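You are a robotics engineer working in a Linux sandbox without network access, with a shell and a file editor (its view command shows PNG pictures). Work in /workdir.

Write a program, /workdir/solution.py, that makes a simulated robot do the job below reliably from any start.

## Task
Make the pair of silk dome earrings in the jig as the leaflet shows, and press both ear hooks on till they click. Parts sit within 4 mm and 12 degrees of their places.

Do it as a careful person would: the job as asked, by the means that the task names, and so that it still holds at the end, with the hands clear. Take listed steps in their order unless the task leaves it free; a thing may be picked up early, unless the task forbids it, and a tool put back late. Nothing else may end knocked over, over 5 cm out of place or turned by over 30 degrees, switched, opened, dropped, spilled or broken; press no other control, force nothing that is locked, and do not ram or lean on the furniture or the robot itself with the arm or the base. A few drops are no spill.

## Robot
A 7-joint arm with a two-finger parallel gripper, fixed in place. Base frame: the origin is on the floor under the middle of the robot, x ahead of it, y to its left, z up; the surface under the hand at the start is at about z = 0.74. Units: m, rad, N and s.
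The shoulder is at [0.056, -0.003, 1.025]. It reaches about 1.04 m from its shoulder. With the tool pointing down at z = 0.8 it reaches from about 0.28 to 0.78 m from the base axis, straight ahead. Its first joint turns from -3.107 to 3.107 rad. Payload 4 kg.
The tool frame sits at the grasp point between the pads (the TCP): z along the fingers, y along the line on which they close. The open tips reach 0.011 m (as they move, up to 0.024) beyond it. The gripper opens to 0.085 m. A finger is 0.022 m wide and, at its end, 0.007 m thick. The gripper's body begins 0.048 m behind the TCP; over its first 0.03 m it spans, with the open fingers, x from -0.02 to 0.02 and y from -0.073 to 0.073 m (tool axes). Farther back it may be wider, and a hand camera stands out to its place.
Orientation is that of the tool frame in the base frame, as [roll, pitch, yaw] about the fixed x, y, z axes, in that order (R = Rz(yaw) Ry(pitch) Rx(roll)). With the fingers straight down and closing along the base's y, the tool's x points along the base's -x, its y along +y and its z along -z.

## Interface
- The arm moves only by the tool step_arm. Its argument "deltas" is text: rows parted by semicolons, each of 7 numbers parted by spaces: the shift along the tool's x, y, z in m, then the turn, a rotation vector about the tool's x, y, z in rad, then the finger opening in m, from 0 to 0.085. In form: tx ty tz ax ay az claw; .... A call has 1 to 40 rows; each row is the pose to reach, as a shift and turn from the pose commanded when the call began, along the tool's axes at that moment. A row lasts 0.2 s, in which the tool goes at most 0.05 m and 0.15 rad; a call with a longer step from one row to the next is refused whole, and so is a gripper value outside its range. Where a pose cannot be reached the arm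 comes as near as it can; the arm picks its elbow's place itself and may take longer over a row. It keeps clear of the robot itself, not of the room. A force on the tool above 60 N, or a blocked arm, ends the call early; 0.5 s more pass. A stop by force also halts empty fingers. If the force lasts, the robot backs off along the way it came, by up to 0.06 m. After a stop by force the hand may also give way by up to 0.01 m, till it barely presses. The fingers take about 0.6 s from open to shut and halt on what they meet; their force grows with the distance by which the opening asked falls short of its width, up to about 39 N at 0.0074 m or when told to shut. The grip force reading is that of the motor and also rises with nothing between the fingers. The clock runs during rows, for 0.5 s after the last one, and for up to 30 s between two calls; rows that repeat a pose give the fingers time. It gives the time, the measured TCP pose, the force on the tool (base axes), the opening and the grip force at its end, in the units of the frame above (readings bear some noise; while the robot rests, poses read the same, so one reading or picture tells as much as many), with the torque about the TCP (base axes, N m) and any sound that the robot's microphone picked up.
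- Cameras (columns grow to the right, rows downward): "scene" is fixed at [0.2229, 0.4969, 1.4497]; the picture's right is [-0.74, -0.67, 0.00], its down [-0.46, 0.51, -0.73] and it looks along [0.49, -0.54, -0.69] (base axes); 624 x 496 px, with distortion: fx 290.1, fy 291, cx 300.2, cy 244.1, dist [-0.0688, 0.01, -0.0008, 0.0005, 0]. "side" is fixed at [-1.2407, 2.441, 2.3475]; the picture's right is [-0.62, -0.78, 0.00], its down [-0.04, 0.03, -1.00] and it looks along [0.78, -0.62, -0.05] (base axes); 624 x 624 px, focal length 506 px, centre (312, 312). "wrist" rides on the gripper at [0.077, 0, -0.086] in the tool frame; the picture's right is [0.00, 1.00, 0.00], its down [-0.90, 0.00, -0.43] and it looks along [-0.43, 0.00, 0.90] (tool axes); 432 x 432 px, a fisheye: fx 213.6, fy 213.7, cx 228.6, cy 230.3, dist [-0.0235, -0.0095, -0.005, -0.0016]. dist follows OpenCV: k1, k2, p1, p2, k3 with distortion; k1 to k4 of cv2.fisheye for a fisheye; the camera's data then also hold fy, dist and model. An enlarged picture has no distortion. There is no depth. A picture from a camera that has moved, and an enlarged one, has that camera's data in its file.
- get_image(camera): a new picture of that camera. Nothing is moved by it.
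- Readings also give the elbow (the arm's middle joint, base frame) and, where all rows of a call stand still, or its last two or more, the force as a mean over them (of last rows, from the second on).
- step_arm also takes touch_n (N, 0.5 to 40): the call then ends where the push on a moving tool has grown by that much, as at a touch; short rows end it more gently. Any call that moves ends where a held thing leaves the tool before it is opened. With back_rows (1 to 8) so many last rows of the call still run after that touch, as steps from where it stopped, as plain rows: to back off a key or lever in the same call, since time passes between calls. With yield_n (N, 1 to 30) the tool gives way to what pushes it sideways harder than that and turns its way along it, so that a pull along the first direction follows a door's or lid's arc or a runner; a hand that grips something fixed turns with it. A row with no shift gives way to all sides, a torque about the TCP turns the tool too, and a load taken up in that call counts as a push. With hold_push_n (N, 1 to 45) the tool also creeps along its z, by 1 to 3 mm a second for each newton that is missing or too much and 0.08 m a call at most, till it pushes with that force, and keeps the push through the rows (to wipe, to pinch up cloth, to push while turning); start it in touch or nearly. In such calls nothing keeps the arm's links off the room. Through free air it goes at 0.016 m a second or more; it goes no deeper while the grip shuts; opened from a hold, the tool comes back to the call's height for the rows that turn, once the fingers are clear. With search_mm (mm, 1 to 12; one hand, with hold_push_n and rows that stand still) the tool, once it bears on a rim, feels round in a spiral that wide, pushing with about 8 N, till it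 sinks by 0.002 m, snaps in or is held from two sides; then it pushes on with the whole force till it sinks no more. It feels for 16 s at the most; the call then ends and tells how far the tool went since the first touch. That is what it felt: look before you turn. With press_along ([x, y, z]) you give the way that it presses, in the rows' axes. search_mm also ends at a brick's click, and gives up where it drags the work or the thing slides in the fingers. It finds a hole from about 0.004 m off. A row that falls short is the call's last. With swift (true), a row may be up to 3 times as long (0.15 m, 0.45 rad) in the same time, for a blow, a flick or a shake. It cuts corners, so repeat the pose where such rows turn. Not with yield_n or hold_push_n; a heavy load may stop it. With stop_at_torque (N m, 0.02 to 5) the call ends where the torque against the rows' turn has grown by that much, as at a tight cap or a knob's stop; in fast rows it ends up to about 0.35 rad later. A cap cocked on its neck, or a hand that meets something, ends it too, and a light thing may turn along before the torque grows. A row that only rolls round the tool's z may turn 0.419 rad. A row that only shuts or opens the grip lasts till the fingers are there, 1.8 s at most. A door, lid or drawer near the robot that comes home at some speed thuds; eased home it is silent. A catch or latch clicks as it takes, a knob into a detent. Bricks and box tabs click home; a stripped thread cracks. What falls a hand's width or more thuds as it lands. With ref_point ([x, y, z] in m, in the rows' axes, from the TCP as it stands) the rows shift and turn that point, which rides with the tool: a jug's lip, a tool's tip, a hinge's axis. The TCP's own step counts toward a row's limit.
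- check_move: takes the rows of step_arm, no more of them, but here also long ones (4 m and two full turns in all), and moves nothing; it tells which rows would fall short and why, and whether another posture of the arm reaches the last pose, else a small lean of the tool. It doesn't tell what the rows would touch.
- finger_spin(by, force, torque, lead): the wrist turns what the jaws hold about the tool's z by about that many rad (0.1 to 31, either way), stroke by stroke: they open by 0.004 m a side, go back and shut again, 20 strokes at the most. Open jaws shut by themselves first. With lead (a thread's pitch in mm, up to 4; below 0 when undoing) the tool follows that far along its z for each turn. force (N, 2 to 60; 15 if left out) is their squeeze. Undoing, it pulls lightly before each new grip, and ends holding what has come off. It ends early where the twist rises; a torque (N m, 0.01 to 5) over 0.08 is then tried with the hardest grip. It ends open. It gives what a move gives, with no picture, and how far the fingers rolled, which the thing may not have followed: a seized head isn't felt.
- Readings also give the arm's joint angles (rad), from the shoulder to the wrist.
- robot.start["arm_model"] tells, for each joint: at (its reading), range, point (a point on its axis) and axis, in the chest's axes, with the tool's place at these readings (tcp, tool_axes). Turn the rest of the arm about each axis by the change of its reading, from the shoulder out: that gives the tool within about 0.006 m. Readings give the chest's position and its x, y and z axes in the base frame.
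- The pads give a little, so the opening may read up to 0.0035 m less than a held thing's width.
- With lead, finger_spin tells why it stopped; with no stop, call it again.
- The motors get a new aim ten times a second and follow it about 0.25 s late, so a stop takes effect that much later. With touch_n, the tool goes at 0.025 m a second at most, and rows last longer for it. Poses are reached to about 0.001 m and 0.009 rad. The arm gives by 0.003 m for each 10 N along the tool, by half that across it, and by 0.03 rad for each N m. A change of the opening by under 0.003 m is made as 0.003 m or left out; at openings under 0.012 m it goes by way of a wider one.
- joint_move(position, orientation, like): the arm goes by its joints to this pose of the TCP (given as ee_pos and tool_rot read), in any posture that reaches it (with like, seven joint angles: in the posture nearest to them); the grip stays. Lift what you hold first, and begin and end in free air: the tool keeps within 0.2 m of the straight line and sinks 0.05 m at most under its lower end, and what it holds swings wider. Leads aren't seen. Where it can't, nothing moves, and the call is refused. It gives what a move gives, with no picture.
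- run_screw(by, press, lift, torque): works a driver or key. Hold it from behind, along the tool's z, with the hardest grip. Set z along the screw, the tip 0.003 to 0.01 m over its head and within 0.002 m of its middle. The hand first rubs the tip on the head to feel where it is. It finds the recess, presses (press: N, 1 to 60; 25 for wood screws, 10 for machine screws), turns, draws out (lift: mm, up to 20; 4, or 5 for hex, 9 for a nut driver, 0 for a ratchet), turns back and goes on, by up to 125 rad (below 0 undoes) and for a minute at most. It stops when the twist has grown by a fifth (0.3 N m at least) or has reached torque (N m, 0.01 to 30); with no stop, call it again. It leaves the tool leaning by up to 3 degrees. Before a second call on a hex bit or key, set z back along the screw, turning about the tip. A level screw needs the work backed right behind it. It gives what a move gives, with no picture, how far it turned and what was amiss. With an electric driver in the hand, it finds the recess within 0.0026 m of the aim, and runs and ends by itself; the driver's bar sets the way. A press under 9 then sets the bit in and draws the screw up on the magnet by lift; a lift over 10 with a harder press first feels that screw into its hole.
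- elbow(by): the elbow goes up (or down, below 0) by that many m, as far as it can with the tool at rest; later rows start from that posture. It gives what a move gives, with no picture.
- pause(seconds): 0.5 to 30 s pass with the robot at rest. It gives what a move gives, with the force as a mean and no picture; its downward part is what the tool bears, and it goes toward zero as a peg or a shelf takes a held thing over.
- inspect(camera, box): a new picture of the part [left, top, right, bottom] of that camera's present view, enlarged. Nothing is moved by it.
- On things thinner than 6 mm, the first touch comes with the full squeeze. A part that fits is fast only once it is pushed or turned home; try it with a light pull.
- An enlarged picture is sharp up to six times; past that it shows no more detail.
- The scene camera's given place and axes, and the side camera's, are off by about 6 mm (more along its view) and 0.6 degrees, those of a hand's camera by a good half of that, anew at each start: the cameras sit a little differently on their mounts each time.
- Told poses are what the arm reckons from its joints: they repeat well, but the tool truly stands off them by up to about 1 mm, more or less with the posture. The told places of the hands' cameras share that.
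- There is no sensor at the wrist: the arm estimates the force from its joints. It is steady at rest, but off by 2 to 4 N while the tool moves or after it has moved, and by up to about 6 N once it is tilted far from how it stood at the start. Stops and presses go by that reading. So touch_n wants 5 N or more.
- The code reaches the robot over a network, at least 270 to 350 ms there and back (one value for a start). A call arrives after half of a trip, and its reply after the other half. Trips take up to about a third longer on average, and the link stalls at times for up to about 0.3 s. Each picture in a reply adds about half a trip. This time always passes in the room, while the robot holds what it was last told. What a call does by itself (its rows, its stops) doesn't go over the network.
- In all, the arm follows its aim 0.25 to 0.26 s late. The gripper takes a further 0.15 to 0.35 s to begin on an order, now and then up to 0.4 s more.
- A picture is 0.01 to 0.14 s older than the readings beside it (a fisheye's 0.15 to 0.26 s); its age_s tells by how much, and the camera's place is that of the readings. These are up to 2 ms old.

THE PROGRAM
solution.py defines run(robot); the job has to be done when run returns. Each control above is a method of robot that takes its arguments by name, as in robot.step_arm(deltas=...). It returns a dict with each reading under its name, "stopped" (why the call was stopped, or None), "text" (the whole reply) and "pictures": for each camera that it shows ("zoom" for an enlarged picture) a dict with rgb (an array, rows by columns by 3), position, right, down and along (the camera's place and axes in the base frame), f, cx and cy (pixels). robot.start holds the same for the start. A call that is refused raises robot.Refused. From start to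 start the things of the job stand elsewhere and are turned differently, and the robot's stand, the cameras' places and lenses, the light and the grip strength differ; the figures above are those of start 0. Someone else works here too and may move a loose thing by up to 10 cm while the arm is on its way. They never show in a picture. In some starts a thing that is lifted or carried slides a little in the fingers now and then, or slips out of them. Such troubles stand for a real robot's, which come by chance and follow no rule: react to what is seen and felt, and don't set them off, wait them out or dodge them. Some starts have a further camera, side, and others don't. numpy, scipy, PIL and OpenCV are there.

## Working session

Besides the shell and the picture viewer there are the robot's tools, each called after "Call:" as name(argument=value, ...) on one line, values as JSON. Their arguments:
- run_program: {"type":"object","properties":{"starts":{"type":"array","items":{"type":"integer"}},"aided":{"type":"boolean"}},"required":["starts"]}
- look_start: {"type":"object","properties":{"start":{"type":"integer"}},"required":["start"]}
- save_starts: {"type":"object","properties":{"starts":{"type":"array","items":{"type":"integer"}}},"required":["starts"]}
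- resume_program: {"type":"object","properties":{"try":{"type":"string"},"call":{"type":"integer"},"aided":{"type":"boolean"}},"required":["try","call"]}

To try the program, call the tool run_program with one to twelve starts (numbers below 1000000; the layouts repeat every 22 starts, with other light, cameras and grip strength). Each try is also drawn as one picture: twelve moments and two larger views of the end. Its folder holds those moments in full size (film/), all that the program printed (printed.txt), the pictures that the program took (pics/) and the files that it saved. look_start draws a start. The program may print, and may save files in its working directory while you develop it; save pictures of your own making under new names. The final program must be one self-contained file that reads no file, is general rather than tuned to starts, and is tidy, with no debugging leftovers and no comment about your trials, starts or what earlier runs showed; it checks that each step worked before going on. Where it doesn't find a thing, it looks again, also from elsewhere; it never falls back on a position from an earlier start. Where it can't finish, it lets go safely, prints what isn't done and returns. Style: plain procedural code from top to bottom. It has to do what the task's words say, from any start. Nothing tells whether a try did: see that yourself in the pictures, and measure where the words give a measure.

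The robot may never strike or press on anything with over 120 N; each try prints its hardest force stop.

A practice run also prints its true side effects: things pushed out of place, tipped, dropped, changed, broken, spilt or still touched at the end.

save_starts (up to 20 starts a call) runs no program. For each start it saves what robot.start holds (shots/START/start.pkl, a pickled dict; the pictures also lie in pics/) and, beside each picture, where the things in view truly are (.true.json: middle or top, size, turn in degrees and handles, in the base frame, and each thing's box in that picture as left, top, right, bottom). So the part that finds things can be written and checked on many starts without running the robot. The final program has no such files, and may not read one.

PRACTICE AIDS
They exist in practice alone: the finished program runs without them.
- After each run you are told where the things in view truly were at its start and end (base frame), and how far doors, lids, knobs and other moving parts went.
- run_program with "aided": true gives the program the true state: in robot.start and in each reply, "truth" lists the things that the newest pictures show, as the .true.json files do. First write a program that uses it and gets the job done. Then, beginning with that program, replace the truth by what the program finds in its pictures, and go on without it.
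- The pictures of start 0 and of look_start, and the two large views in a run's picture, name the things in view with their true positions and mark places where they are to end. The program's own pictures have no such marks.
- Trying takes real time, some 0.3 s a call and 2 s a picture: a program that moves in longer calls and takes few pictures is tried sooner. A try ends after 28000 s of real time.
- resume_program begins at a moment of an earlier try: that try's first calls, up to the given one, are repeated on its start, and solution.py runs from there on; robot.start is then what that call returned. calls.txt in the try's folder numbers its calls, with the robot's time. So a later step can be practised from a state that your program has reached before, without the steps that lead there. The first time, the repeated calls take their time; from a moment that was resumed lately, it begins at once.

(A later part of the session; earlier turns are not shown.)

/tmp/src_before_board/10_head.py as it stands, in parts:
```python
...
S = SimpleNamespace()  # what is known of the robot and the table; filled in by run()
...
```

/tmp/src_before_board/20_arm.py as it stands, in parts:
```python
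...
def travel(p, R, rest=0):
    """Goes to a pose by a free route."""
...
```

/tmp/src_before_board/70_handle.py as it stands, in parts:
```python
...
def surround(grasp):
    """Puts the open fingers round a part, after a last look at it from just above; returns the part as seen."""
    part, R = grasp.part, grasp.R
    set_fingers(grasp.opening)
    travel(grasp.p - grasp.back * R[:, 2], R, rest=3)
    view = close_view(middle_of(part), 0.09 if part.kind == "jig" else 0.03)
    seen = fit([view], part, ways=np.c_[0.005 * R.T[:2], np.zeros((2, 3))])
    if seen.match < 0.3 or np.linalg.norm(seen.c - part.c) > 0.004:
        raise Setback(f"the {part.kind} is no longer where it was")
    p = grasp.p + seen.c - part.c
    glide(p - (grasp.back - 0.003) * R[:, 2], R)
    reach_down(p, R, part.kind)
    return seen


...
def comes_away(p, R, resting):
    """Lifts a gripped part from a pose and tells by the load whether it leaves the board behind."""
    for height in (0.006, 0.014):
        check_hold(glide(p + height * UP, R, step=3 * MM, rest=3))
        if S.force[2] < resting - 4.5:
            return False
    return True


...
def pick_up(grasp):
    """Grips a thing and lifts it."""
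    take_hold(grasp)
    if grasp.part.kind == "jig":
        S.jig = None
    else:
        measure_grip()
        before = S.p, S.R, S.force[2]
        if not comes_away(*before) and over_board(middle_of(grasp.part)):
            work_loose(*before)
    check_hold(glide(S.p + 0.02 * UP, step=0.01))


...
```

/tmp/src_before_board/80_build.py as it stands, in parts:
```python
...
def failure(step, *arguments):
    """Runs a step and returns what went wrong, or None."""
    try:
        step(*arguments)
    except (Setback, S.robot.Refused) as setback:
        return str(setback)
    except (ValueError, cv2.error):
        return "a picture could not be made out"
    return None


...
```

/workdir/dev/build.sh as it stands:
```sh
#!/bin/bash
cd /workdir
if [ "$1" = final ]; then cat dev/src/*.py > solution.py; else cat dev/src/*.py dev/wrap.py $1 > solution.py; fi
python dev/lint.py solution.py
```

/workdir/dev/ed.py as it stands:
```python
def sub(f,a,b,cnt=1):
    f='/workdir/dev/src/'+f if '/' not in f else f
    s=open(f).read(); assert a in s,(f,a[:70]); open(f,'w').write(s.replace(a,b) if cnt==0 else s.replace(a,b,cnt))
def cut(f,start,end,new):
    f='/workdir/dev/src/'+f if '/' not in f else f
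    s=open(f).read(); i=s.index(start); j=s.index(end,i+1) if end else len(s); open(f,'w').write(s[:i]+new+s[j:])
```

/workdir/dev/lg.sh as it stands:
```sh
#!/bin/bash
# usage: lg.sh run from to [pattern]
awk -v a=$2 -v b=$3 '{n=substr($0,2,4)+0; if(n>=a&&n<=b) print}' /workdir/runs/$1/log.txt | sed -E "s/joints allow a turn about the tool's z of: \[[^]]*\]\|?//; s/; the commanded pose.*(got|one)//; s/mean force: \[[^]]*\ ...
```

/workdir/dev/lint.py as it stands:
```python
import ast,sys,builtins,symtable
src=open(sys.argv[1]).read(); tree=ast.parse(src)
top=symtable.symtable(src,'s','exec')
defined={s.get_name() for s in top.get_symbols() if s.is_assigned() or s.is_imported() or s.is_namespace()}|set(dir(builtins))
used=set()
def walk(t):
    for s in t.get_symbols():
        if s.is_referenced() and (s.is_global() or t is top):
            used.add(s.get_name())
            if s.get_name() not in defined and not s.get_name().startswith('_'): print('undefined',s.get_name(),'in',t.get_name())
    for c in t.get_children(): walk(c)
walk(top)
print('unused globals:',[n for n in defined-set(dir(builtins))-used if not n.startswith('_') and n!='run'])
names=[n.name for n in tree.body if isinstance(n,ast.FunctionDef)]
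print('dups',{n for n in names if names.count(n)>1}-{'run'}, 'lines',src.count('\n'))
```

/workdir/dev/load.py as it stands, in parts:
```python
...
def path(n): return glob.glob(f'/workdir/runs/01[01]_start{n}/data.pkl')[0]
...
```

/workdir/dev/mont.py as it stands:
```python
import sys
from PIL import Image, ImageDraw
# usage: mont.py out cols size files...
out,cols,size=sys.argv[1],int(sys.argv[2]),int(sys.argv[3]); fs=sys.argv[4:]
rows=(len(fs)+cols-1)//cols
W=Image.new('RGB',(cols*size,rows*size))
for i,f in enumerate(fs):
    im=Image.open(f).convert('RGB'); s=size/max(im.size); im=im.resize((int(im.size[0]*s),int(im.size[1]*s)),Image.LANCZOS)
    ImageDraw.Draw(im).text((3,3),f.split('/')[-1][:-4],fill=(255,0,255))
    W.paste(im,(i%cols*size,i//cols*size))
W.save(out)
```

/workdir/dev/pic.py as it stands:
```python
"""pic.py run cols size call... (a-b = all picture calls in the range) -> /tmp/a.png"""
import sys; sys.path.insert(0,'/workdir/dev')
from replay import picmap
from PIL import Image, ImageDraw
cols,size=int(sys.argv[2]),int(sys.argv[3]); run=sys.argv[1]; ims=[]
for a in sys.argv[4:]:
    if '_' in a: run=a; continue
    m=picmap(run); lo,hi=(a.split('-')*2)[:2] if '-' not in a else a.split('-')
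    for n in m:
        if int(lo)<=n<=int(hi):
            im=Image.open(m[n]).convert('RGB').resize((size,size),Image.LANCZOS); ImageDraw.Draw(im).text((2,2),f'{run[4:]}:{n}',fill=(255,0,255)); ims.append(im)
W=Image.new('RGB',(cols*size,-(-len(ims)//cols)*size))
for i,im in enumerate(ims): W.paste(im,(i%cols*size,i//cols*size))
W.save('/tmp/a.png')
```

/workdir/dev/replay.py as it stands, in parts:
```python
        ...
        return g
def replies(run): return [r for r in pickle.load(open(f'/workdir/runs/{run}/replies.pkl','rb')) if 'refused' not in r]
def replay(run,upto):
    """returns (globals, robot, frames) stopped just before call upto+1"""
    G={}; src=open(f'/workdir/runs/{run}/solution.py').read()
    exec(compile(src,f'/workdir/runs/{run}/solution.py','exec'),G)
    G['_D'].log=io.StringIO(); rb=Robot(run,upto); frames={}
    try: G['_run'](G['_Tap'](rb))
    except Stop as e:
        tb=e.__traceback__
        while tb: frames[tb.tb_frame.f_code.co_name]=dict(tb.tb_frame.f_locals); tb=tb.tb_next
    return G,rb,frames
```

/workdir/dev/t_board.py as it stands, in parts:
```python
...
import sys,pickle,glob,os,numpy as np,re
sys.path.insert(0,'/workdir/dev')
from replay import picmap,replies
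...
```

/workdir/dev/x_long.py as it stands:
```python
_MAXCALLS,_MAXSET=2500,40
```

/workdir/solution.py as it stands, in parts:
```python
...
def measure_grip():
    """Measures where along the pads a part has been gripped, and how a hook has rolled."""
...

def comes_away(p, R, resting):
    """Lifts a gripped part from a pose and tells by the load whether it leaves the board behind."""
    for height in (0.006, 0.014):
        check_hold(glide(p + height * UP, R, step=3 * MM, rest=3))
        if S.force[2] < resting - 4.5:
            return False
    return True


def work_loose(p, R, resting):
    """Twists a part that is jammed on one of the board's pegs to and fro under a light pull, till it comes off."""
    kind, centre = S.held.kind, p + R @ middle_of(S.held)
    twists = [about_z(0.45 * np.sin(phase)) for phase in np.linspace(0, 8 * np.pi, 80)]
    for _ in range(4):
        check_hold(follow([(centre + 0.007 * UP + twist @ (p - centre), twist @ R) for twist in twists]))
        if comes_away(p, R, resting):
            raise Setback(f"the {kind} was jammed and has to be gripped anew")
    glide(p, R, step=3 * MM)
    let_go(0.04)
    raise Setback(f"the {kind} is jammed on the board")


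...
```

```bash
cd /workdir && python - <<'E'
import sys; sys.path.insert(0,'dev')
from replay import replies
R=replies('033_start328')
for n in list(range(294,319))+list(range(345,352)):
    r=R[n]
    if 'ee_pos' in r: print(n,r['ee_pos'],r['force'],r.get('mean force'),r['grip_width'],r['stopped'])
E
python dev/pic.py 033_start328 3 430 288-298 338-348
```

```text
294 [0.7429, -0.2851, 0.7968] [-0.2, -1.0, -0.4] None 0.0252 None
295 [0.7457, -0.2861, 0.7852] [-0.8, -2.3, -1.0] None 0.0256 None
296 [0.7479, -0.2864, 0.778] [-0.5, -0.4, 0.9] None 0.0252 None
297 [0.7485, -0.2869, 0.7787] [-0.8, 0.3, 3.6] [-0.95, -0.08, 2.23] 0.016 None
299 [0.7479, -0.2867, 0.7838] [0.3, -1.4, -2.4] [0.18, -1.51, -2.5] 0.016 None
300 [0.7491, -0.2872, 0.7859] [-1.5, -0.5, -1.1] None 0.016 None
301 [0.7494, -0.2867, 0.7859] [-0.9, -0.3, -2.0] None 0.016 None
302 [0.7478, -0.2869, 0.7844] [0.7, -0.6, -0.5] [0.42, -0.43, -0.71] 0.016 None
303 [0.7482, -0.2864, 0.7923] [-0.9, 0.5, -4.1] [-0.9, 0.39, -3.92] 0.016 None
304 [0.7487, -0.2868, 0.7866] [0.5, -1.6, -1.8] None 0.016 None
305 [0.7486, -0.2865, 0.7856] [-1.7, -1.3, -0.4] None 0.016 None
306 [0.7481, -0.2871, 0.7846] [-0.2, -0.2, -0.7] [0.04, -0.47, -0.75] 0.016 None
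307 [0.7488, -0.2867, 0.7926] [-1.1, -1.5, -3.0] [-0.93, -1.4, -2.88] 0.016 None
308 [0.7485, -0.2871, 0.7859] [-1.1, -0.8, -1.9] None 0.016 None
309 [0.7481, -0.2859, 0.7849] [-1.8, -2.5, -2.6] None 0.016 None
310 [0.7486, -0.2875, 0.7843] [-0.9, -0.9, -1.4] [-0.79, -0.87, -1.38] 0.016 None
311 [0.7485, -0.2866, 0.7924] [-1.1, 0.6, -3.2] [-1.03, 0.42, -3.07] 0.016 None
312 [0.7482, -0.2867, 0.7852] [0.5, -0.9, -1.1] None 0.016 None
313 [0.7489, -0.2864, 0.7863] [0.1, -1.5, -1.9] None 0.016 None
314 [0.7475, -0.2869, 0.784] [-0.8, 0.5, 0.2] [-0.79, 0.46, 0.19] 0.016 None
315 [0.7485, -0.2867, 0.7926] [-1.2, -0.6, -2.9] [-1.18, -0.73, -2.98] 0.016 None
316 [0.7489, -0.2864, 0.7788] [-0.9, -0.9, 0.6] None 0.016 None
317 [0.7487, -0.2865, 0.7778] [-0.5, -1.4, -0.4] [-0.83, -1.17, 0.03] 0.032 None
318 [0.7487, -0.2869, 0.8181] [0.0, -2.0, -3.0] None 0.032 None
345 [0.746, -0.2851, 0.7855] [0.2, -1.0, -0.9] None 0.026 None
346 [0.7471, -0.2858, 0.7783] [-1.1, -1.6, 0.5] None 0.026 None
347 [0.7471, -0.2857, 0.7783] [-0.8, -0.1, 1.0] [-0.81, -0.35, 0.88] 0.0152 None
349 [0.7472, -0.286, 0.7841] [-0.1, -1.2, -2.0] [-0.04, -1.2, -1.87] 0.0152 None
350 [0.7468, -0.2861, 0.7922] [0.5, -0.7, -1.8] [0.54, -0.81, -1.72] 0.0152 None
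351 [0.7474, -0.2857, 0.8125] [1.0, -1.7, -3.1] None 0.0152 None
```

View /tmp/a.png

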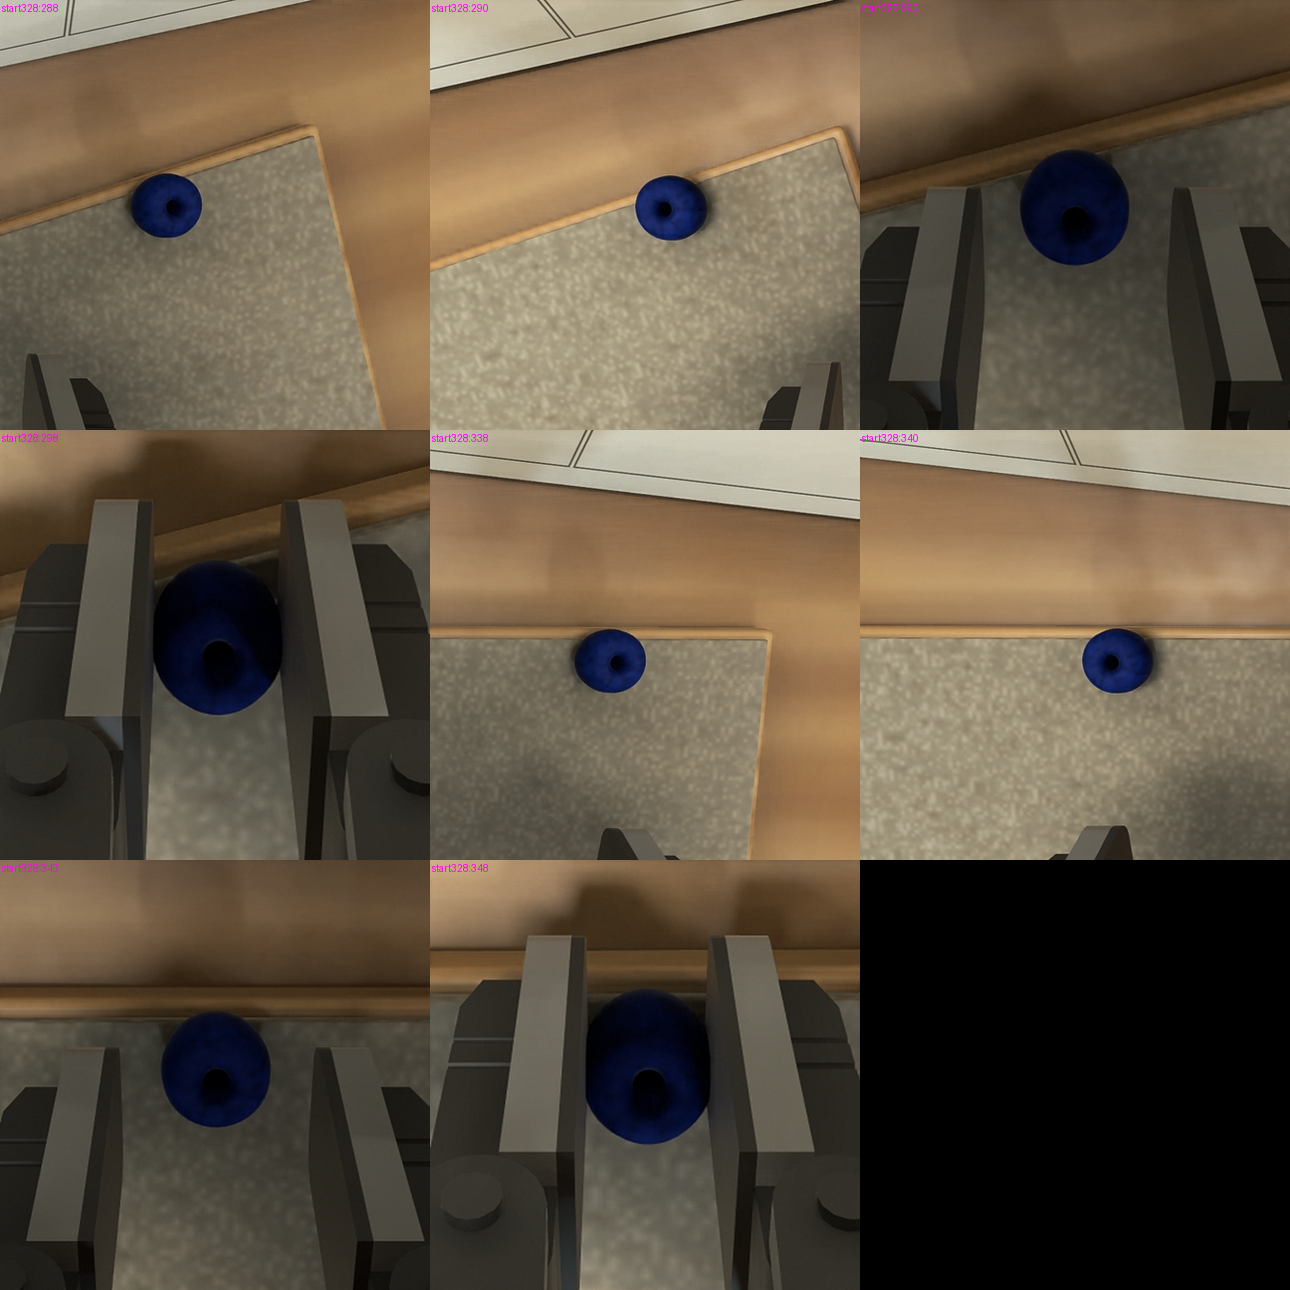

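```bash
cd /workdir && cat > /tmp/t2.py <<'E'
import sys,os,re,pickle; sys.path.insert(0,'/workdir/dev')
from replay import replies
import numpy as np
rows=[]
for run in sorted(os.listdir('runs')):
    if not os.path.exists(f'runs/{run}/log.txt') or not os.path.exists(f'runs/{run}/replies.pkl'): continue
    src=open(f'runs/{run}/solution.py').read()
    if 'def comes_away' not in src or 'x_drop' in src: continue
    R=replies(run); L=open(f'runs/{run}/log.txt').read().splitlines()
    for i,l in enumerate(L):
        if 'measure_grip() ->' in l:
            n=int(l[1:5]); kind=re.search(r'room (\w+)',l).group(1)
            if n+2>=len(R) or 'ee_pos' not in R[n+1] or 'ee_pos' not in R[n+2]: continue
            f=lambda k:R[k].get('mean force',R[k].get('force',[0,0,np.nan]))[2]
            k=n-1
            while k>0 and 'ee_pos' in R[k]: k-=1
            jam=i+1<len(L) and 'work_loose' in L[i+1]
            rows.append((run,n,kind,f(k-1),f(n-1),f(n+1),f(n+2),jam,R[n+1]['ee_pos'][0]))
ok=np.array([r[3:7] for r in rows if not r[7] and min(r[5:7])-r[4]>-4.5])
P=[0,.3,1,5,50,95,100]
for name,b in dict(zero=0*ok[:,0],hover=ok[:,0],rest=ok[:,1],avg=ok[:,:2].mean(1),min=ok[:,:2].min(1),half=ok[:,1]/2,third=ok[:,:2].sum(1)/3).items():
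    d=ok[:,2:].min(1)-b; print(f'{name:6}',len(ok),np.nanpercentile(d,P).round(1),'sd',np.nanstd(d).round(2))
for r in rows:
    if r[7] or min(r[5:7])<-3.8: print(r)
E
python /tmp/t2.py
```

```text
zero   1046 [-5.1 -4.3 -3.5 -2.7 -0.8  1.   3.6] sd 1.18
hover  1046 [-4.5 -3.7 -3.4 -2.6 -0.8  0.7  2.5] sd 1.0
rest   1046 [-4.4 -4.4 -4.1 -3.5 -1.4  0.1  1.8] sd 1.07
avg    1046 [-4.1 -3.4 -3.3 -2.7 -1.1  0.1  1.8] sd 0.88
min    1046 [-3.9 -3.2 -2.9 -2.3 -0.7  0.7  2.5] sd 0.92
half   1046 [-4.1 -3.6 -3.2 -2.8 -1.1  0.2  2.4] sd 0.94
third  1046 [-3.8 -3.2 -3.1 -2.5 -1.   0.3  2.4] sd 0.87
('016_start26', 51, 'bead', -0.25, 0.8, -9.19, -9.23, False, 0.6148)
('016_start4', 51, 'bead', 0.21, 1.03, -9.92, -8.78, False, 0.6142)
('016_start48', 51, 'bead', -1.36, -0.55, -8.64, 6.05, False, 0.6132)
('016_start70', 55, 'bead', -1.77, -0.7, -8.48, -8.69, False, 0.6121)
('018_start92', 521, 'bead', 0.43, 2.44, -4.68, -3.5, True, 0.6132)
('021_start13', 345, 'hook', -1.22, -2.25, -4.28, -1.42, False, 0.7303)
('025_start34', 324, 'hook', -1.86, -1.9, -3.55, -5.1, False, 0.6667)
('025_start39', 137, 'dome', -2.73, -0.86, -4.24, -3.06, False, 0.6701)
('025_start39', 326, 'hook', -1.59, -3.51, -4.53, -4.59, False, 0.7288)
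('025_start39', 373, 'hook', -2.1, -1.81, -4.44, -4.45, False, 0.4277)
('025_start62', 322, 'dome', -2.71, -1.03, -4.0, -3.96, False, 0.4264)
('025_start62', 354, 'dome', -1.84, -0.64, -3.9, -3.23, False, 0.714)
('025_start62', 514, 'hook', -1.63, 2.85, -3.51, -0.8, True, 0.6011)
('025_start62', 626, 'hook', -3.29, -0.31, -4.0, -2.98, False, 0.4288)
('032_start2', 75, 'pin', 0.91, 3.53, 0.91, -1.88, True, 0.5503)
('032_start268', 270, 'bead', -0.63, 0.7, -5.88, 0.4, True, 0.6132)
('033_start320', 105, 'pin', -1.59, -1.34, -3.08, -3.82, False, 0.6005)
('033_start328', 75, 'pin', 0.67, -1.07, -1.06, -3.83, False, 0.5497)
('033_start328', 298, 'bead', -1.49, 2.23, -2.5, -1.1, True, 0.7479)
```

```bash
cd /workdir && python - <<'E'
import sys; sys.path.insert(0,'dev')
from ed import *
sub('70_handle.py','''    travel(grasp.p - grasp.back * R[:, 2], R, rest=3)
    view = close_view''','''    travel(grasp.p - grasp.back * R[:, 2], R, rest=3)
    S.unloaded = S.force[2]
    view = close_view''')
sub('70_handle.py','S.force[2] < resting - 4.5','S.force[2] < resting - 4.2')
sub('70_handle.py','before = S.p, S.R, S.force[2]','before = S.p, S.R, (S.unloaded + S.force[2]) / 2')
E
ls start0/pics; ls dev | head -80; ls /workdir; cat start0/pics/000_wrist.true.json 2>/dev/null | head -c 1500; ls runs | head -8
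```

```text
000_scene.json
000_scene.png
000_side.json
000_side.png
000_wrist.json
000_wrist.png
_built.py
base0.py
base1.py
build.sh
calib_all.py
collect.py
collect_looks.py
ed.py
lg.sh
light.py
lint.py
load.py
misses.py
mkx.py
mont.py
mount.pkl
pic.py
profile.py
replay.py
rpic.py
src
state.py
states
t_board.py
t_cover.py
t_looks.py
t_plan.py
t_rec.py
views.py
vis0.py
wrap.py
x_drop.py
x_lever.py
x_long.py
x_short.py
x_state.py
dev
pics
runs
shots
solution.py
start0
002_start0
003_start1
004_start1
005_start1
006_start1
007_start1
008_start1
009_start1
```

View /workdir/start0/pics/000_scene.png

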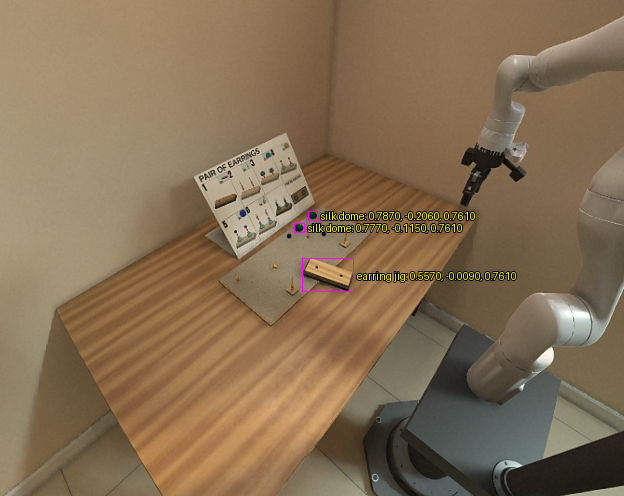

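```bash
cd /workdir && ls runs/002_start0/pics pics | head -40; ls /tmp/*.png | head -30
```

```text
pics:
a.png
a0.png
a6.png
high.png
looks.png
survey.png

runs/002_start0/pics:
000_scene.json
000_scene.png
000_side.json
000_side.png
000_wrist.json
000_wrist.png
001_zoom.json
001_zoom.png
002_zoom.json
002_zoom.png
003_zoom.json
003_zoom.png
004_zoom.json
004_zoom.png
005_zoom.json
005_zoom.png
006_zoom.json
006_zoom.png
/tmp/a.png
/tmp/m.png
/tmp/m2.png
```

```bash
cd /workdir && python dev/mont.py /tmp/a.png 3 500 runs/002_start0/pics/00[1-6]_zoom.png
```

```text
(no output)
```

View /tmp/a.png

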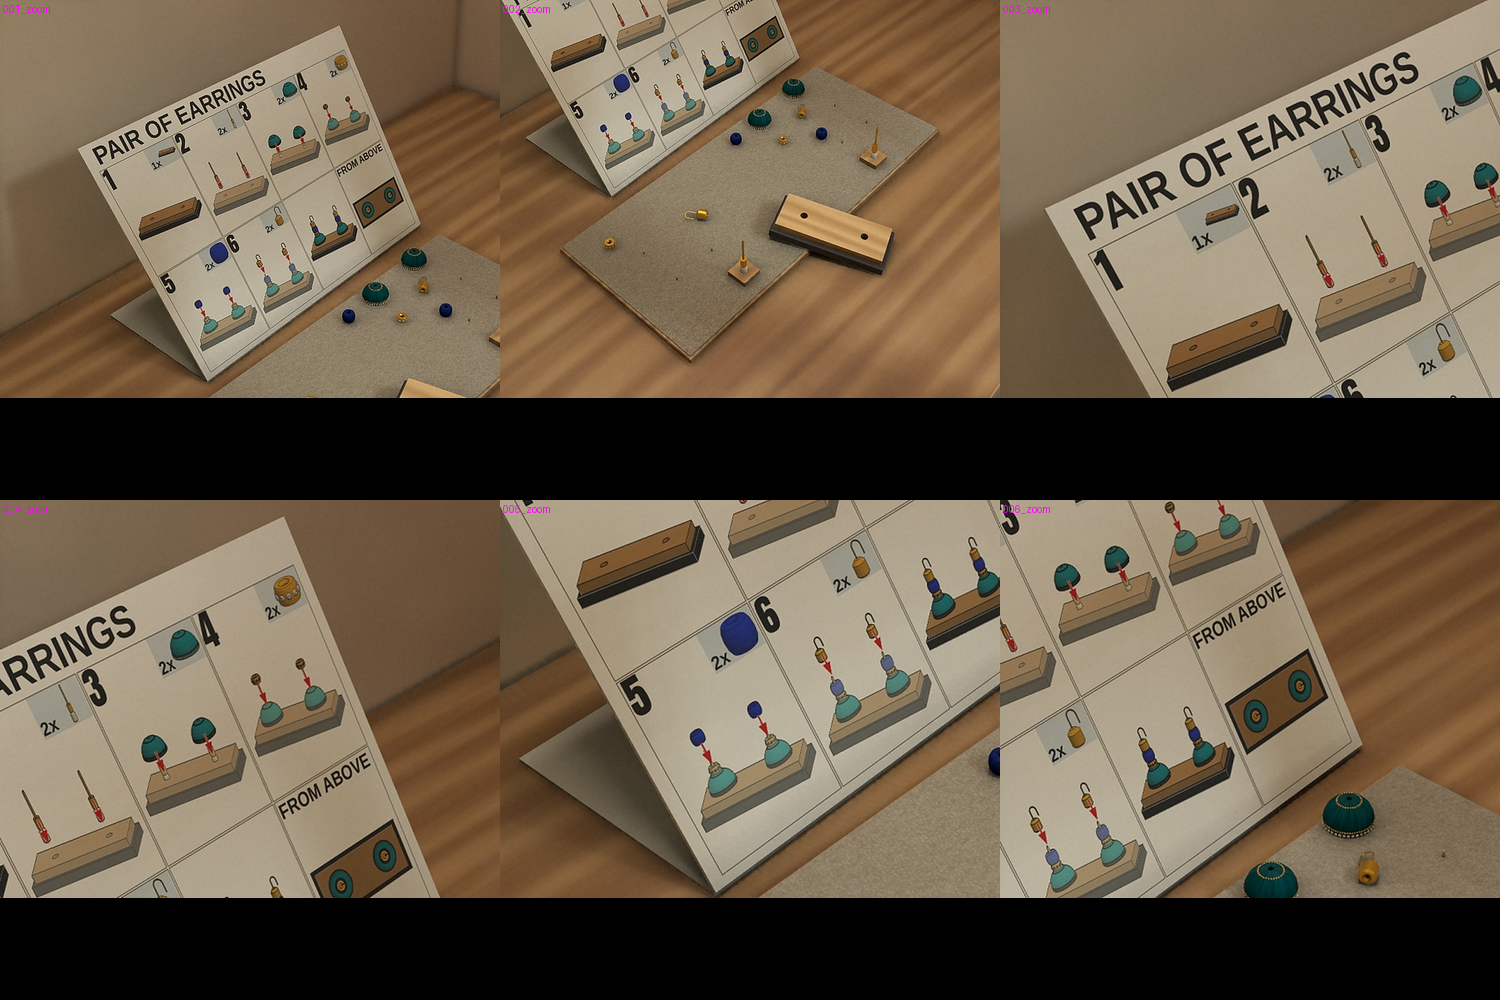

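```bash
cd /workdir && python - <<'E'
import sys; sys.path.insert(0,'dev')
from ed import *
sub('80_build.py','except (ValueError, cv2.error):','except (ValueError, IndexError, cv2.error):')
E
dev/build.sh dev/x_long.py
```

```text
unused globals: []
dups set() lines 2034
```

Call:
run_program(starts=[400,401,402,403,404,405,406,407,408,409,410,411], aided=false)

```text
start 400: the program ran to its end; ended at 855 s after 462 calls; force stops 0; side effects: none; picture: runs/034_start400/film.png
truly, at the start (base frame, m): earring jig middle [0.49, 0.043, 0.762], turned -121.0 degrees; pearl drop pin middle [0.5, 0.21, 0.783], turned -90.0 degrees; silk dome middle [0.664, 0.147, 0.761], turned -26.0 degrees; silk dome middle [0.687, -0.126, 0.761], turned -43.0 degrees; silk bead middle [0.614, -0.125, 0.758], turned 114.0 degrees; ear hook middle [0.612, 0.152, 0.757], turned -125.0 degrees; earring board middle [0.585, 0.075, 0.749], turned -90.0 degrees
truly, at the end (base frame, m): earring jig middle [0.397, 0.035, 0.751], turned -90.0 degrees; silk dome middle [0.397, -0.005, 0.775], turned -38.0 degrees; stone spacer middle [0.396, 0.075, 0.789], turned -176.0 degrees; silk bead middle [0.396, 0.075, 0.8], turned 119.0 degrees; silk dome middle [0.396, 0.075, 0.775], turned -34.0 degrees; stone spacer middle [0.396, -0.005, 0.789], turned -163.0 degrees; silk bead middle [0.397, -0.005, 0.8], turned 127.0 degrees; ear hook middle [0.397, -0.007, 0.822], turned -89.0 degrees; ear hook middle [0.396, 0.074, 0.822], turned -89.0 degrees; earring board middle [0.584, 0.076, 0.749], turned -90.0 degrees; earring leaflet middle [0.87, 0.039, 0.873], turned -91.0 degrees
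t=854 calls=462 cpu=43 [5, 5] 273:the bead was jammed and has to be gripped anew

start 401: the program ran to its end; ended at 2020 s after 1287 calls; force stops 0; side effects: none; picture: runs/034_start401/film.png
truly, at the start (base frame, m): earring jig middle [0.537, -0.103, 0.762], turned 50.0 degrees; pearl drop pin middle [0.55, 0.06, 0.783], turned -90.0 degrees; silk dome middle [0.732, 0.001, 0.761], turned -119.0 degrees; stone spacer middle [0.612, 0.045, 0.755], turned -3.0 degrees; silk bead middle [0.729, -0.079, 0.758], turned -103.0 degrees; pearl drop pin middle [0.55, -0.21, 0.783], turned -90.0 degrees; silk dome middle [0.674, -0.292, 0.761], turned -55.0 degrees; stone spacer middle [0.636, -0.11, 0.755], turned -44.0 degrees; silk bead middle [0.743, -0.201, 0.758], turned 129.0 degrees; ear hook middle [0.736, 0.101, 0.757], turned 74.0 degrees; ear hook middle [0.68, -0.096, 0.757], turned -29.0 degrees; earring board middle [0.635, -0.075, 0.749], turned -90.0 degrees
truly, at the end (base frame, m): earring jig middle [0.417, -0.094, 0.751], turned 90.0 degrees; pearl drop pin middle [0.417, -0.054, 0.784], turned -86.0 degrees; silk dome middle [0.417, -0.133, 0.775], turned -120.0 degrees; stone spacer middle [0.417, -0.134, 0.789], turned 38.0 degrees; silk bead middle [0.417, -0.133, 0.8], turned -100.0 degrees; silk dome middle [0.371, -0.165, 0.751], turned 0.0 degrees; stone spacer middle [0.636, -0.11, 0.755], turned -44.0 degrees; silk bead middle [0.743, -0.201, 0.758], turned 129.0 degrees; ear hook middle [0.417, -0.135, 0.822], turned -91.0 degrees; ear hook middle [0.668, -0.007, 0.757], turned -42.0 degrees; earring board middle [0.635, -0.075, 0.749], turned -90.0 degrees
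Not done: earring 2 still lacks the dome (the dome cannot be reached).
t=2019 calls=1287 cpu=119 [5, 1] 159:the dome slipped out; 185:the dome is not in its place; 284:the dome cannot be reached; 358:the dome is not seen in the fingers; 422:the dome cannot be reached; 486:the dome cannot be reached; 550:the dome cannot be reached; 614:the dome cannot be reached; 678:the dome cannot be reached; 742:the dome cannot be reached; 806:the dome cannot be reached; 870:the dome cannot be reached; 934:the dome cannot be reached; 998:the dome cannot be reached; 1062:the dome cannot be reached; 1126:the dome cannot be reached

start 402: the program ran to its end; ended at 851 s after 448 calls; force stops 0; side effects: none; picture: runs/034_start402/film.png
truly, at the start (base frame, m): earring jig middle [0.59, 0.022, 0.762], turned 17.0 degrees; pearl drop pin middle [0.6, 0.16, 0.783], turned -90.0 degrees; silk dome middle [0.66, 0.162, 0.761], turned 130.0 degrees; silk bead middle [0.723, 0.231, 0.758], turned 3.0 degrees; pearl drop pin middle [0.6, -0.11, 0.783], turned -90.0 degrees; silk dome middle [0.713, -0.017, 0.761], turned -111.0 degrees; silk bead middle [0.737, -0.172, 0.758], turned -159.0 degrees; earring board middle [0.685, 0.025, 0.749], turned -90.0 degrees
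truly, at the end (base frame, m): earring jig middle [0.465, 0.024, 0.751], turned 90.0 degrees; silk dome middle [0.465, -0.016, 0.775], turned 121.0 degrees; stone spacer middle [0.465, 0.064, 0.789], turned -155.0 degrees; silk bead middle [0.466, -0.016, 0.8], turned -63.0 degrees; silk dome middle [0.465, 0.064, 0.775], turned -111.0 degrees; silk bead middle [0.465, 0.064, 0.8], turned -158.0 degrees; ear hook middle [0.465, 0.063, 0.822], turned -90.0 degrees; ear hook middle [0.465, -0.017, 0.822], turned -91.0 degrees; earring board middle [0.685, 0.025, 0.749], turned -90.0 degrees
t=850 calls=448 cpu=45 [5, 5]

start 403: the program ran to its end; ended at 819 s after 438 calls; force stops 0; side effects: none; picture: runs/034_start403/film.png
truly, at the start (base frame, m): earring jig middle [0.633, -0.091, 0.762], turned 87.0 degrees; pearl drop pin middle [0.6, 0.06, 0.783], turned -90.0 degrees; silk dome middle [0.759, 0.123, 0.761], turned 91.0 degrees; silk bead middle [0.745, -0.065, 0.758], turned 174.0 degrees; pearl drop pin middle [0.6, -0.21, 0.783], turned -90.0 degrees; silk dome middle [0.703, -0.172, 0.761], turned 83.0 degrees; stone spacer middle [0.753, -0.279, 0.755], turned 37.0 degrees; silk bead middle [0.778, -0.087, 0.758], turned 96.0 degrees; ear hook middle [0.752, -0.134, 0.757], turned -19.0 degrees; ear hook middle [0.817, -0.142, 0.754], turned -135.0 degrees
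truly, at the end (base frame, m): earring jig middle [0.633, -0.091, 0.762], turned 87.0 degrees; silk dome middle [0.631, -0.131, 0.786], turned 72.0 degrees; silk bead middle [0.632, -0.13, 0.811], turned -172.0 degrees; silk dome middle [0.635, -0.051, 0.786], turned 104.0 degrees; stone spacer middle [0.635, -0.051, 0.8], turned 36.0 degrees; silk bead middle [0.635, -0.051, 0.811], turned 166.0 degrees; ear hook middle [0.631, -0.132, 0.833], turned -93.0 degrees; ear hook middle [0.635, -0.052, 0.833], turned -91.0 degrees; earring board middle [0.685, -0.075, 0.749], turned -90.0 degrees
t=819 calls=438 cpu=44 [5, 5] 130:the dome is not seen in the fingers

start 404: the program ran to its end; ended at 1168 s after 614 calls; force stops 0; side effects: none; picture: runs/034_start404/film.png
truly, at the start (base frame, m): earring jig middle [0.511, 0.052, 0.761], turned 85.0 degrees; pearl drop pin middle [0.55, 0.16, 0.783], turned -90.0 degrees; silk dome middle [0.63, -0.025, 0.761], turned 174.0 degrees; silk bead middle [0.685, 0.132, 0.758], turned 115.0 degrees; pearl drop pin middle [0.55, -0.11, 0.783], turned -90.0 degrees; silk dome middle [0.697, -0.141, 0.761], turned 89.0 degrees; earring board middle [0.635, 0.025, 0.749], turned -90.0 degrees
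truly, at the end (base frame, m): earring jig middle [0.416, 0.048, 0.751], turned 90.0 degrees; silk dome middle [0.416, 0.008, 0.775], turned 45.0 degrees; silk bead middle [0.416, 0.007, 0.8], turned 118.0 degrees; silk dome middle [0.416, 0.088, 0.775], turned 96.0 degrees; stone spacer middle [0.416, 0.089, 0.789], turned -129.0 degrees; silk bead middle [0.416, 0.089, 0.8], turned -16.0 degrees; ear hook middle [0.416, 0.007, 0.822], turned -91.0 degrees; ear hook middle [0.416, 0.087, 0.822], turned -90.0 degrees; earring board middle [0.635, 0.025, 0.749], turned -90.0 degrees
t=1167 calls=614 cpu=86 [5, 5] 84:the pin slipped out; 114:the pin is not in its place

start 405: the program ran to its end; ended at 1307 s after 720 calls; force stops 0; side effects: none; picture: runs/034_start405/film.png
truly, at the start (base frame, m): earring jig middle [0.569, -0.195, 0.762], turned -180.0 degrees; pearl drop pin middle [0.6, 0.01, 0.783], turned -90.0 degrees; silk dome middle [0.8, -0.217, 0.761], turned -81.0 degrees; silk bead middle [0.74, -0.031, 0.758], turned 57.0 degrees; pearl drop pin middle [0.6, -0.26, 0.783], turned -90.0 degrees; silk dome middle [0.786, -0.067, 0.761], turned 90.0 degrees; ear hook middle [0.771, 0.05, 0.757], turned -77.0 degrees
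truly, at the end (base frame, m): earring jig middle [0.464, -0.105, 0.751], turned -90.0 degrees; silk dome middle [0.464, -0.065, 0.775], turned -98.0 degrees; silk bead middle [0.464, -0.064, 0.8], turned 62.0 degrees; silk dome middle [0.464, -0.145, 0.775], turned 43.0 degrees; stone spacer middle [0.464, -0.064, 0.789], turned 113.0 degrees; silk bead middle [0.465, -0.145, 0.8], turned -36.0 degrees; ear hook middle [0.464, -0.066, 0.822], turned -91.0 degrees; ear hook middle [0.464, -0.146, 0.822], turned -91.0 degrees; earring board middle [0.685, -0.125, 0.749], turned -90.0 degrees
t=1306 calls=720 cpu=67 [5, 5] 212:the spacer slipped out; 238:the spacer is not in its place; 561:the hook slipped out; 587:the hook is not in its place

start 406: the program ran to its end; ended at 831 s after 436 calls; force stops 0; side effects: none; picture: runs/034_start406/film.png
truly, at the start (base frame, m): earring jig middle [0.719, -0.293, 0.76], turned -2.0 degrees; pearl drop pin middle [0.55, 0.11, 0.783], turned -90.0 degrees; silk dome middle [0.7, -0.181, 0.761], turned 167.0 degrees; silk bead middle [0.685, 0.029, 0.758], turned 32.0 degrees; pearl drop pin middle [0.55, -0.16, 0.783], turned -90.0 degrees; silk dome middle [0.665, -0.096, 0.761], turned -76.0 degrees; earring board middle [0.635, -0.025, 0.749], turned -90.0 degrees
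truly, at the end (base frame, m): earring jig middle [0.416, -0.104, 0.751], turned 90.0 degrees; silk dome middle [0.415, -0.064, 0.775], turned 173.0 degrees; stone spacer middle [0.416, -0.064, 0.789], turned 52.0 degrees; silk dome middle [0.415, -0.144, 0.775], turned -116.0 degrees; silk bead middle [0.416, -0.064, 0.8], turned 118.0 degrees; ear hook middle [0.415, -0.145, 0.822], turned -91.0 degrees; ear hook middle [0.415, -0.065, 0.822], turned -91.0 degrees; earring board middle [0.635, -0.025, 0.749], turned -90.0 degrees
t=830 calls=436 cpu=43 [5, 5]

start 407: the program ran to its end; ended at 830 s after 434 calls; force stops 0; side effects: none; picture: runs/034_start407/film.png
truly, at the start (base frame, m): earring jig middle [0.533, 0.077, 0.762], turned -176.0 degrees; pearl drop pin middle [0.55, 0.16, 0.783], turned -90.0 degrees; silk dome middle [0.674, 0.127, 0.761], turned -109.0 degrees; pearl drop pin middle [0.55, -0.11, 0.783], turned -90.0 degrees; silk dome middle [0.748, -0.047, 0.761], turned -28.0 degrees
truly, at the end (base frame, m): earring jig middle [0.416, 0.067, 0.751], turned -90.0 degrees; silk dome middle [0.416, 0.027, 0.775], turned -105.0 degrees; stone spacer middle [0.415, 0.106, 0.789], turned 124.0 degrees; silk bead middle [0.416, 0.027, 0.8], turned 170.0 degrees; silk dome middle [0.416, 0.107, 0.775], turned -18.0 degrees; stone spacer middle [0.416, 0.027, 0.789], turned 30.0 degrees; silk bead middle [0.416, 0.107, 0.8], turned 67.0 degrees; ear hook middle [0.416, 0.026, 0.822], turned -89.0 degrees; ear hook middle [0.416, 0.105, 0.822], turned -89.0 degrees; earring board middle [0.635, 0.025, 0.749], turned -90.0 degrees
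t=830 calls=434 cpu=42 [5, 5]

start 408: the program ran to its end; ended at 935 s after 503 calls; force stops 0; side effects: none; picture: runs/034_start408/film.png
truly, at the start (base frame, m): earring jig middle [0.617, -0.277, 0.762], turned 14.0 degrees; pearl drop pin middle [0.6, 0.11, 0.783], turned -90.0 degrees; silk dome middle [0.693, 0.066, 0.761], turned 99.0 degrees; pearl drop pin middle [0.6, -0.16, 0.783], turned -90.0 degrees; silk dome middle [0.767, -0.026, 0.761], turned -14.0 degrees; silk bead middle [0.703, -0.101, 0.758], turned 80.0 degrees; earring board middle [0.685, -0.025, 0.749], turned -90.0 degrees
truly, at the end (base frame, m): earring jig middle [0.467, -0.103, 0.751], turned 90.0 degrees; silk dome middle [0.467, -0.143, 0.775], turned 93.0 degrees; silk bead middle [0.466, -0.063, 0.8], turned -176.0 degrees; silk dome middle [0.466, -0.063, 0.775], turned -26.0 degrees; stone spacer middle [0.467, -0.063, 0.789], turned -99.0 degrees; silk bead middle [0.466, -0.143, 0.8], turned 65.0 degrees; ear hook middle [0.466, -0.065, 0.822], turned -90.0 degrees; ear hook middle [0.467, -0.145, 0.822], turned -91.0 degrees; earring board middle [0.685, -0.025, 0.749], turned -90.0 degrees
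t=935 calls=503 cpu=47 [5, 5] 176:the dome slipped out; 202:the dome is not in its place

start 409: the program ran to its end; ended at 766 s after 401 calls; force stops 0; side effects: none; picture: runs/034_start409/film.png
truly, at the start (base frame, m): earring jig middle [0.544, 0.113, 0.762], turned 105.0 degrees; pearl drop pin middle [0.5, 0.21, 0.783], turned -90.0 degrees; silk dome middle [0.566, -0.097, 0.761], turned -70.0 degrees; stone spacer middle [0.658, 0.29, 0.755], turned -90.0 degrees; silk bead middle [0.732, 0.218, 0.747], turned 21.0 degrees; pearl drop pin middle [0.5, -0.06, 0.783], turned -90.0 degrees; silk dome middle [0.667, 0.138, 0.761], turned 133.0 degrees; stone spacer middle [0.665, 0.071, 0.755], turned 131.0 degrees; silk bead middle [0.618, -0.015, 0.758], turned -158.0 degrees; ear hook middle [0.62, 0.083, 0.757], turned 151.0 degrees; ear hook middle [0.733, -0.036, 0.746], turned 19.0 degrees; earring board middle [0.585, 0.075, 0.749], turned -90.0 degrees
truly, at the end (base frame, m): earring jig middle [0.544, 0.113, 0.762], turned 105.0 degrees; silk dome middle [0.554, 0.074, 0.786], turned -66.0 degrees; silk bead middle [0.534, 0.151, 0.811], turned 4.0 degrees; silk dome middle [0.533, 0.151, 0.786], turned 127.0 degrees; stone spacer middle [0.534, 0.152, 0.8], turned 128.0 degrees; silk bead middle [0.555, 0.075, 0.811], turned -163.0 degrees; ear hook middle [0.555, 0.073, 0.833], turned -76.0 degrees; ear hook middle [0.534, 0.15, 0.833], turned -74.0 degrees; earring board middle [0.585, 0.075, 0.749], turned -90.0 degrees; earring leaflet middle [0.863, 0.064, 0.873], turned -91.0 degrees
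t=766 calls=401 cpu=38 [5, 5]

start 410: the program ran to its end; ended at 825 s after 430 calls; force stops 0; side effects: none; picture: runs/034_start410/film.png
truly, at the start (base frame, m): earring jig middle [0.545, -0.002, 0.762], turned 100.0 degrees; pearl drop pin middle [0.55, 0.16, 0.783], turned -90.0 degrees; silk dome middle [0.701, 0.151, 0.761], turned -38.0 degrees; stone spacer middle [0.694, 0.052, 0.755], turned 131.0 degrees; silk bead middle [0.653, 0.079, 0.758], turned 75.0 degrees; pearl drop pin middle [0.55, -0.11, 0.783], turned -90.0 degrees; silk dome middle [0.741, 0.0, 0.761], turned 121.0 degrees; silk bead middle [0.643, 0.0, 0.758], turned -27.0 degrees; ear hook middle [0.756, -0.087, 0.751], turned -66.0 degrees; ear hook middle [0.639, -0.052, 0.757], turned -93.0 degrees; earring board middle [0.635, 0.025, 0.749], turned -90.0 degrees; earring leaflet middle [0.91, 0.077, 0.873], turned -89.0 degrees
truly, at the end (base frame, m): earring jig middle [0.545, -0.002, 0.762], turned 100.0 degrees; silk dome middle [0.552, -0.041, 0.786], turned -42.0 degrees; stone spacer middle [0.551, -0.042, 0.8], turned 125.0 degrees; silk bead middle [0.538, 0.037, 0.811], turned 75.0 degrees; silk dome middle [0.538, 0.038, 0.786], turned 162.0 degrees; stone spacer middle [0.538, 0.038, 0.8], turned -34.0 degrees; silk bead middle [0.552, -0.041, 0.811], turned -47.0 degrees; ear hook middle [0.538, 0.036, 0.833], turned -83.0 degrees; ear hook middle [0.552, -0.043, 0.833], turned -82.0 degrees; earring board middle [0.635, 0.025, 0.749], turned -90.0 degrees
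t=824 calls=430 cpu=42 [5, 5]

start 411: the program ran to its end; ended at 1159 s after 647 calls; force stops 0; side effects: none; picture: runs/034_start411/film.png
truly, at the start (base frame, m): earring jig middle [0.586, 0.018, 0.762], turned -155.0 degrees; pearl drop pin middle [0.6, 0.11, 0.783], turned -90.0 degrees; silk dome middle [0.722, 0.18, 0.761], turned -150.0 degrees; silk bead middle [0.765, -0.037, 0.758], turned 103.0 degrees; pearl drop pin middle [0.6, -0.16, 0.783], turned -90.0 degrees; silk dome middle [0.719, 0.109, 0.761], turned 129.0 degrees; silk bead middle [0.785, -0.133, 0.758], turned 98.0 degrees; ear hook middle [0.782, -0.076, 0.757], turned 132.0 degrees; earring board middle [0.685, -0.025, 0.749], turned -90.0 degrees
truly, at the end (base frame, m): earring jig middle [0.467, 0.016, 0.751], turned -89.0 degrees; silk dome middle [0.467, 0.056, 0.775], turned 155.0 degrees; stone spacer middle [0.466, 0.056, 0.789], turned -35.0 degrees; silk bead middle [0.467, -0.024, 0.8], turned 105.0 degrees; silk dome middle [0.467, -0.024, 0.775], turned 120.0 degrees; silk bead middle [0.466, 0.056, 0.8], turned 76.0 degrees; ear hook middle [0.466, 0.054, 0.822], turned -90.0 degrees; ear hook middle [0.468, -0.026, 0.822], turned -89.0 degrees; earring board middle [0.685, -0.025, 0.749], turned -90.0 degrees
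t=1158 calls=647 cpu=64 [5, 5] 180:the dome slipped out; 206:the dome is not in its place; 249:the dome slipped out; 275:the dome is not in its place
```

```bash
cd /workdir; W=230 dev/lg.sh 034_start401 150 425 | grep -v -E 'find_hole|step_arm|locate_jig|survey|seen_on_pin|measure_pin|look_in_hand' | head -90
```

```text
152 => take_hold -> None (-0.4,0.0,24.7) slant-0.2 m0.00 w29.0 room dome(673.8,-291.0,751.6) tilt0.3 ax-13 x171 
153 measure_grip() -> None (-0.5,-0.3,24.7) slant0.2 m0.59 w29.0 room dome(673.6,-291.0,751.7) tilt0.7 ax-17 x171 
156 put_on(st0[1])
159 back_off()
177 review(st0[1])
185 !! review: Setback the dome is not in its place
185 back_off()
203 fetch(dome, st0[1])
207 look_at -> dome(731.7,1.1,751.8) tilt0.3 ax12 x7 m0.94 table 0.7407 clutter 0 
207 plan_grasp -> grasp p(731.8,1.1,775.8) lean0 side-3 held(0.0,-0.0,24.0) slant-0 cost0.06  
216 => take_hold -> None (0.6,-0.0,24.4) slant-0.2 m0.00 w29.7 room dome(732.0,0.9,751.8) tilt0.4 ax32 x7 
217 measure_grip() -> None (0.7,0.9,24.4) slant-0.2 m0.46 w29.7 room dome(732.1,-0.3,752.0) tilt0.3 ax21 x7 
220 put_on(st0[1])
233 review(st0[1])
237 => review -> None dome(417.1,-132.5,765.5) tilt4.3 ax-116 x-141 m0.90 rise 0.5 
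237 fetch(dome, st1[1])
284 look_at -> dome(366.7,-164.0,759.9) tilt147.4 ax5 x179 m0.82 table 0.7400 clutter 0 
284 plan_grasp -> None  
284 plan_grasp -> None  
284 plan_grasp -> None  
284 nudge(dome(366.7,-164.0,759.9) tilt147.4 ax5 x179 m0.82)
284 !! nudge: Setback the dome cannot be reached
284 back_off()
302 fetch(dome, st1[1])
348 look_at -> dome(366.7,-164.1,760.3) tilt147.3 ax5 x-180 m0.83 table 0.7404 clutter 0 
348 plan_grasp -> None  
348 plan_grasp -> None  
348 plan_grasp -> grasp p(360.2,-167.6,776.2) lean23 side-34 held(5.0,-0.0,16.9) slant150 cost14.86  
356 => take_hold -> None (5.1,-0.0,16.8) slant149.7 m0.00 w28.7 room dome(366.3,-165.0,759.8) tilt147.4 ax5 x-180 
358 !! measure_grip: Setback the dome is not seen in the fingers
358 back_off()
376 fetch(dome, st1[1])
422 look_at -> dome(366.5,-166.2,759.6) tilt151.4 ax19 x180 m0.77 table 0.7396 clutter 0 
422 plan_grasp -> None  
422 plan_grasp -> None  
422 plan_grasp -> None  
422 nudge(dome(366.5,-166.2,759.6) tilt151.4 ax19 x180 m0.77)
422 !! nudge: Setback the dome cannot be reached
422 back_off()
```

```bash
cd /workdir && W=330 dev/lg.sh 034_start401 156 284 | grep -E 'survey|fetch|look_at' | cut -c1-330; python dev/pic.py 034_start401 4 380 153-153 163-177 280-284 352-358
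```

```text
165 survey()
177 => survey -> None blue(728.5,-78.0,759.6) gold(728.5,103.5,759.6) gold(683.5,-87.0,759.6) blue(743.5,-201.0,759.6) teal(731.5,-0.0,759.6) gold(635.5,-109.5,759.6) gold(611.5,46.5,759.6) 
191 survey()
203 => survey -> None blue(728.5,-78.0,759.6) gold(728.5,105.0,759.6) gold(683.5,-87.0,759.6) teal(731.5,-1.5,759.6) blue(742.0,-201.0,759.6) gold(635.5,-109.5,759.6) gold(613.0,45.0,759.6) 
203 fetch(dome, st0[1])
207 look_at -> dome(731.7,1.1,751.8) tilt0.3 ax12 x7 m0.94 table 0.7407 clutter 0 
237 fetch(dome, st1[1])
237 survey(False)
250 => survey -> None blue(728.5,-79.5,759.7) gold(728.5,103.5,759.7) gold(683.5,-88.5,759.7) blue(742.0,-201.0,759.7) gold(635.5,-109.5,759.7) gold(611.5,46.5,759.7) 
250 survey(True)
280 => survey -> None blue(728.5,-78.0,759.7) gold(730.0,105.0,759.7) gold(683.5,-87.0,759.7) blue(743.5,-201.0,759.7) gold(635.5,-109.5,759.7) teal(368.5,-163.5,759.7) gold(611.5,45.0,759.7) blue(371.5,-168.0,759.7) gold(370.0,-136.5,759.7) gold(373.0,-192.0,759.7) cpu2.3
284 look_at -> dome(366.7,-164.0,759.9) tilt147.4 ax5 x179 m0.82 table 0.7400 clutter 0 
```

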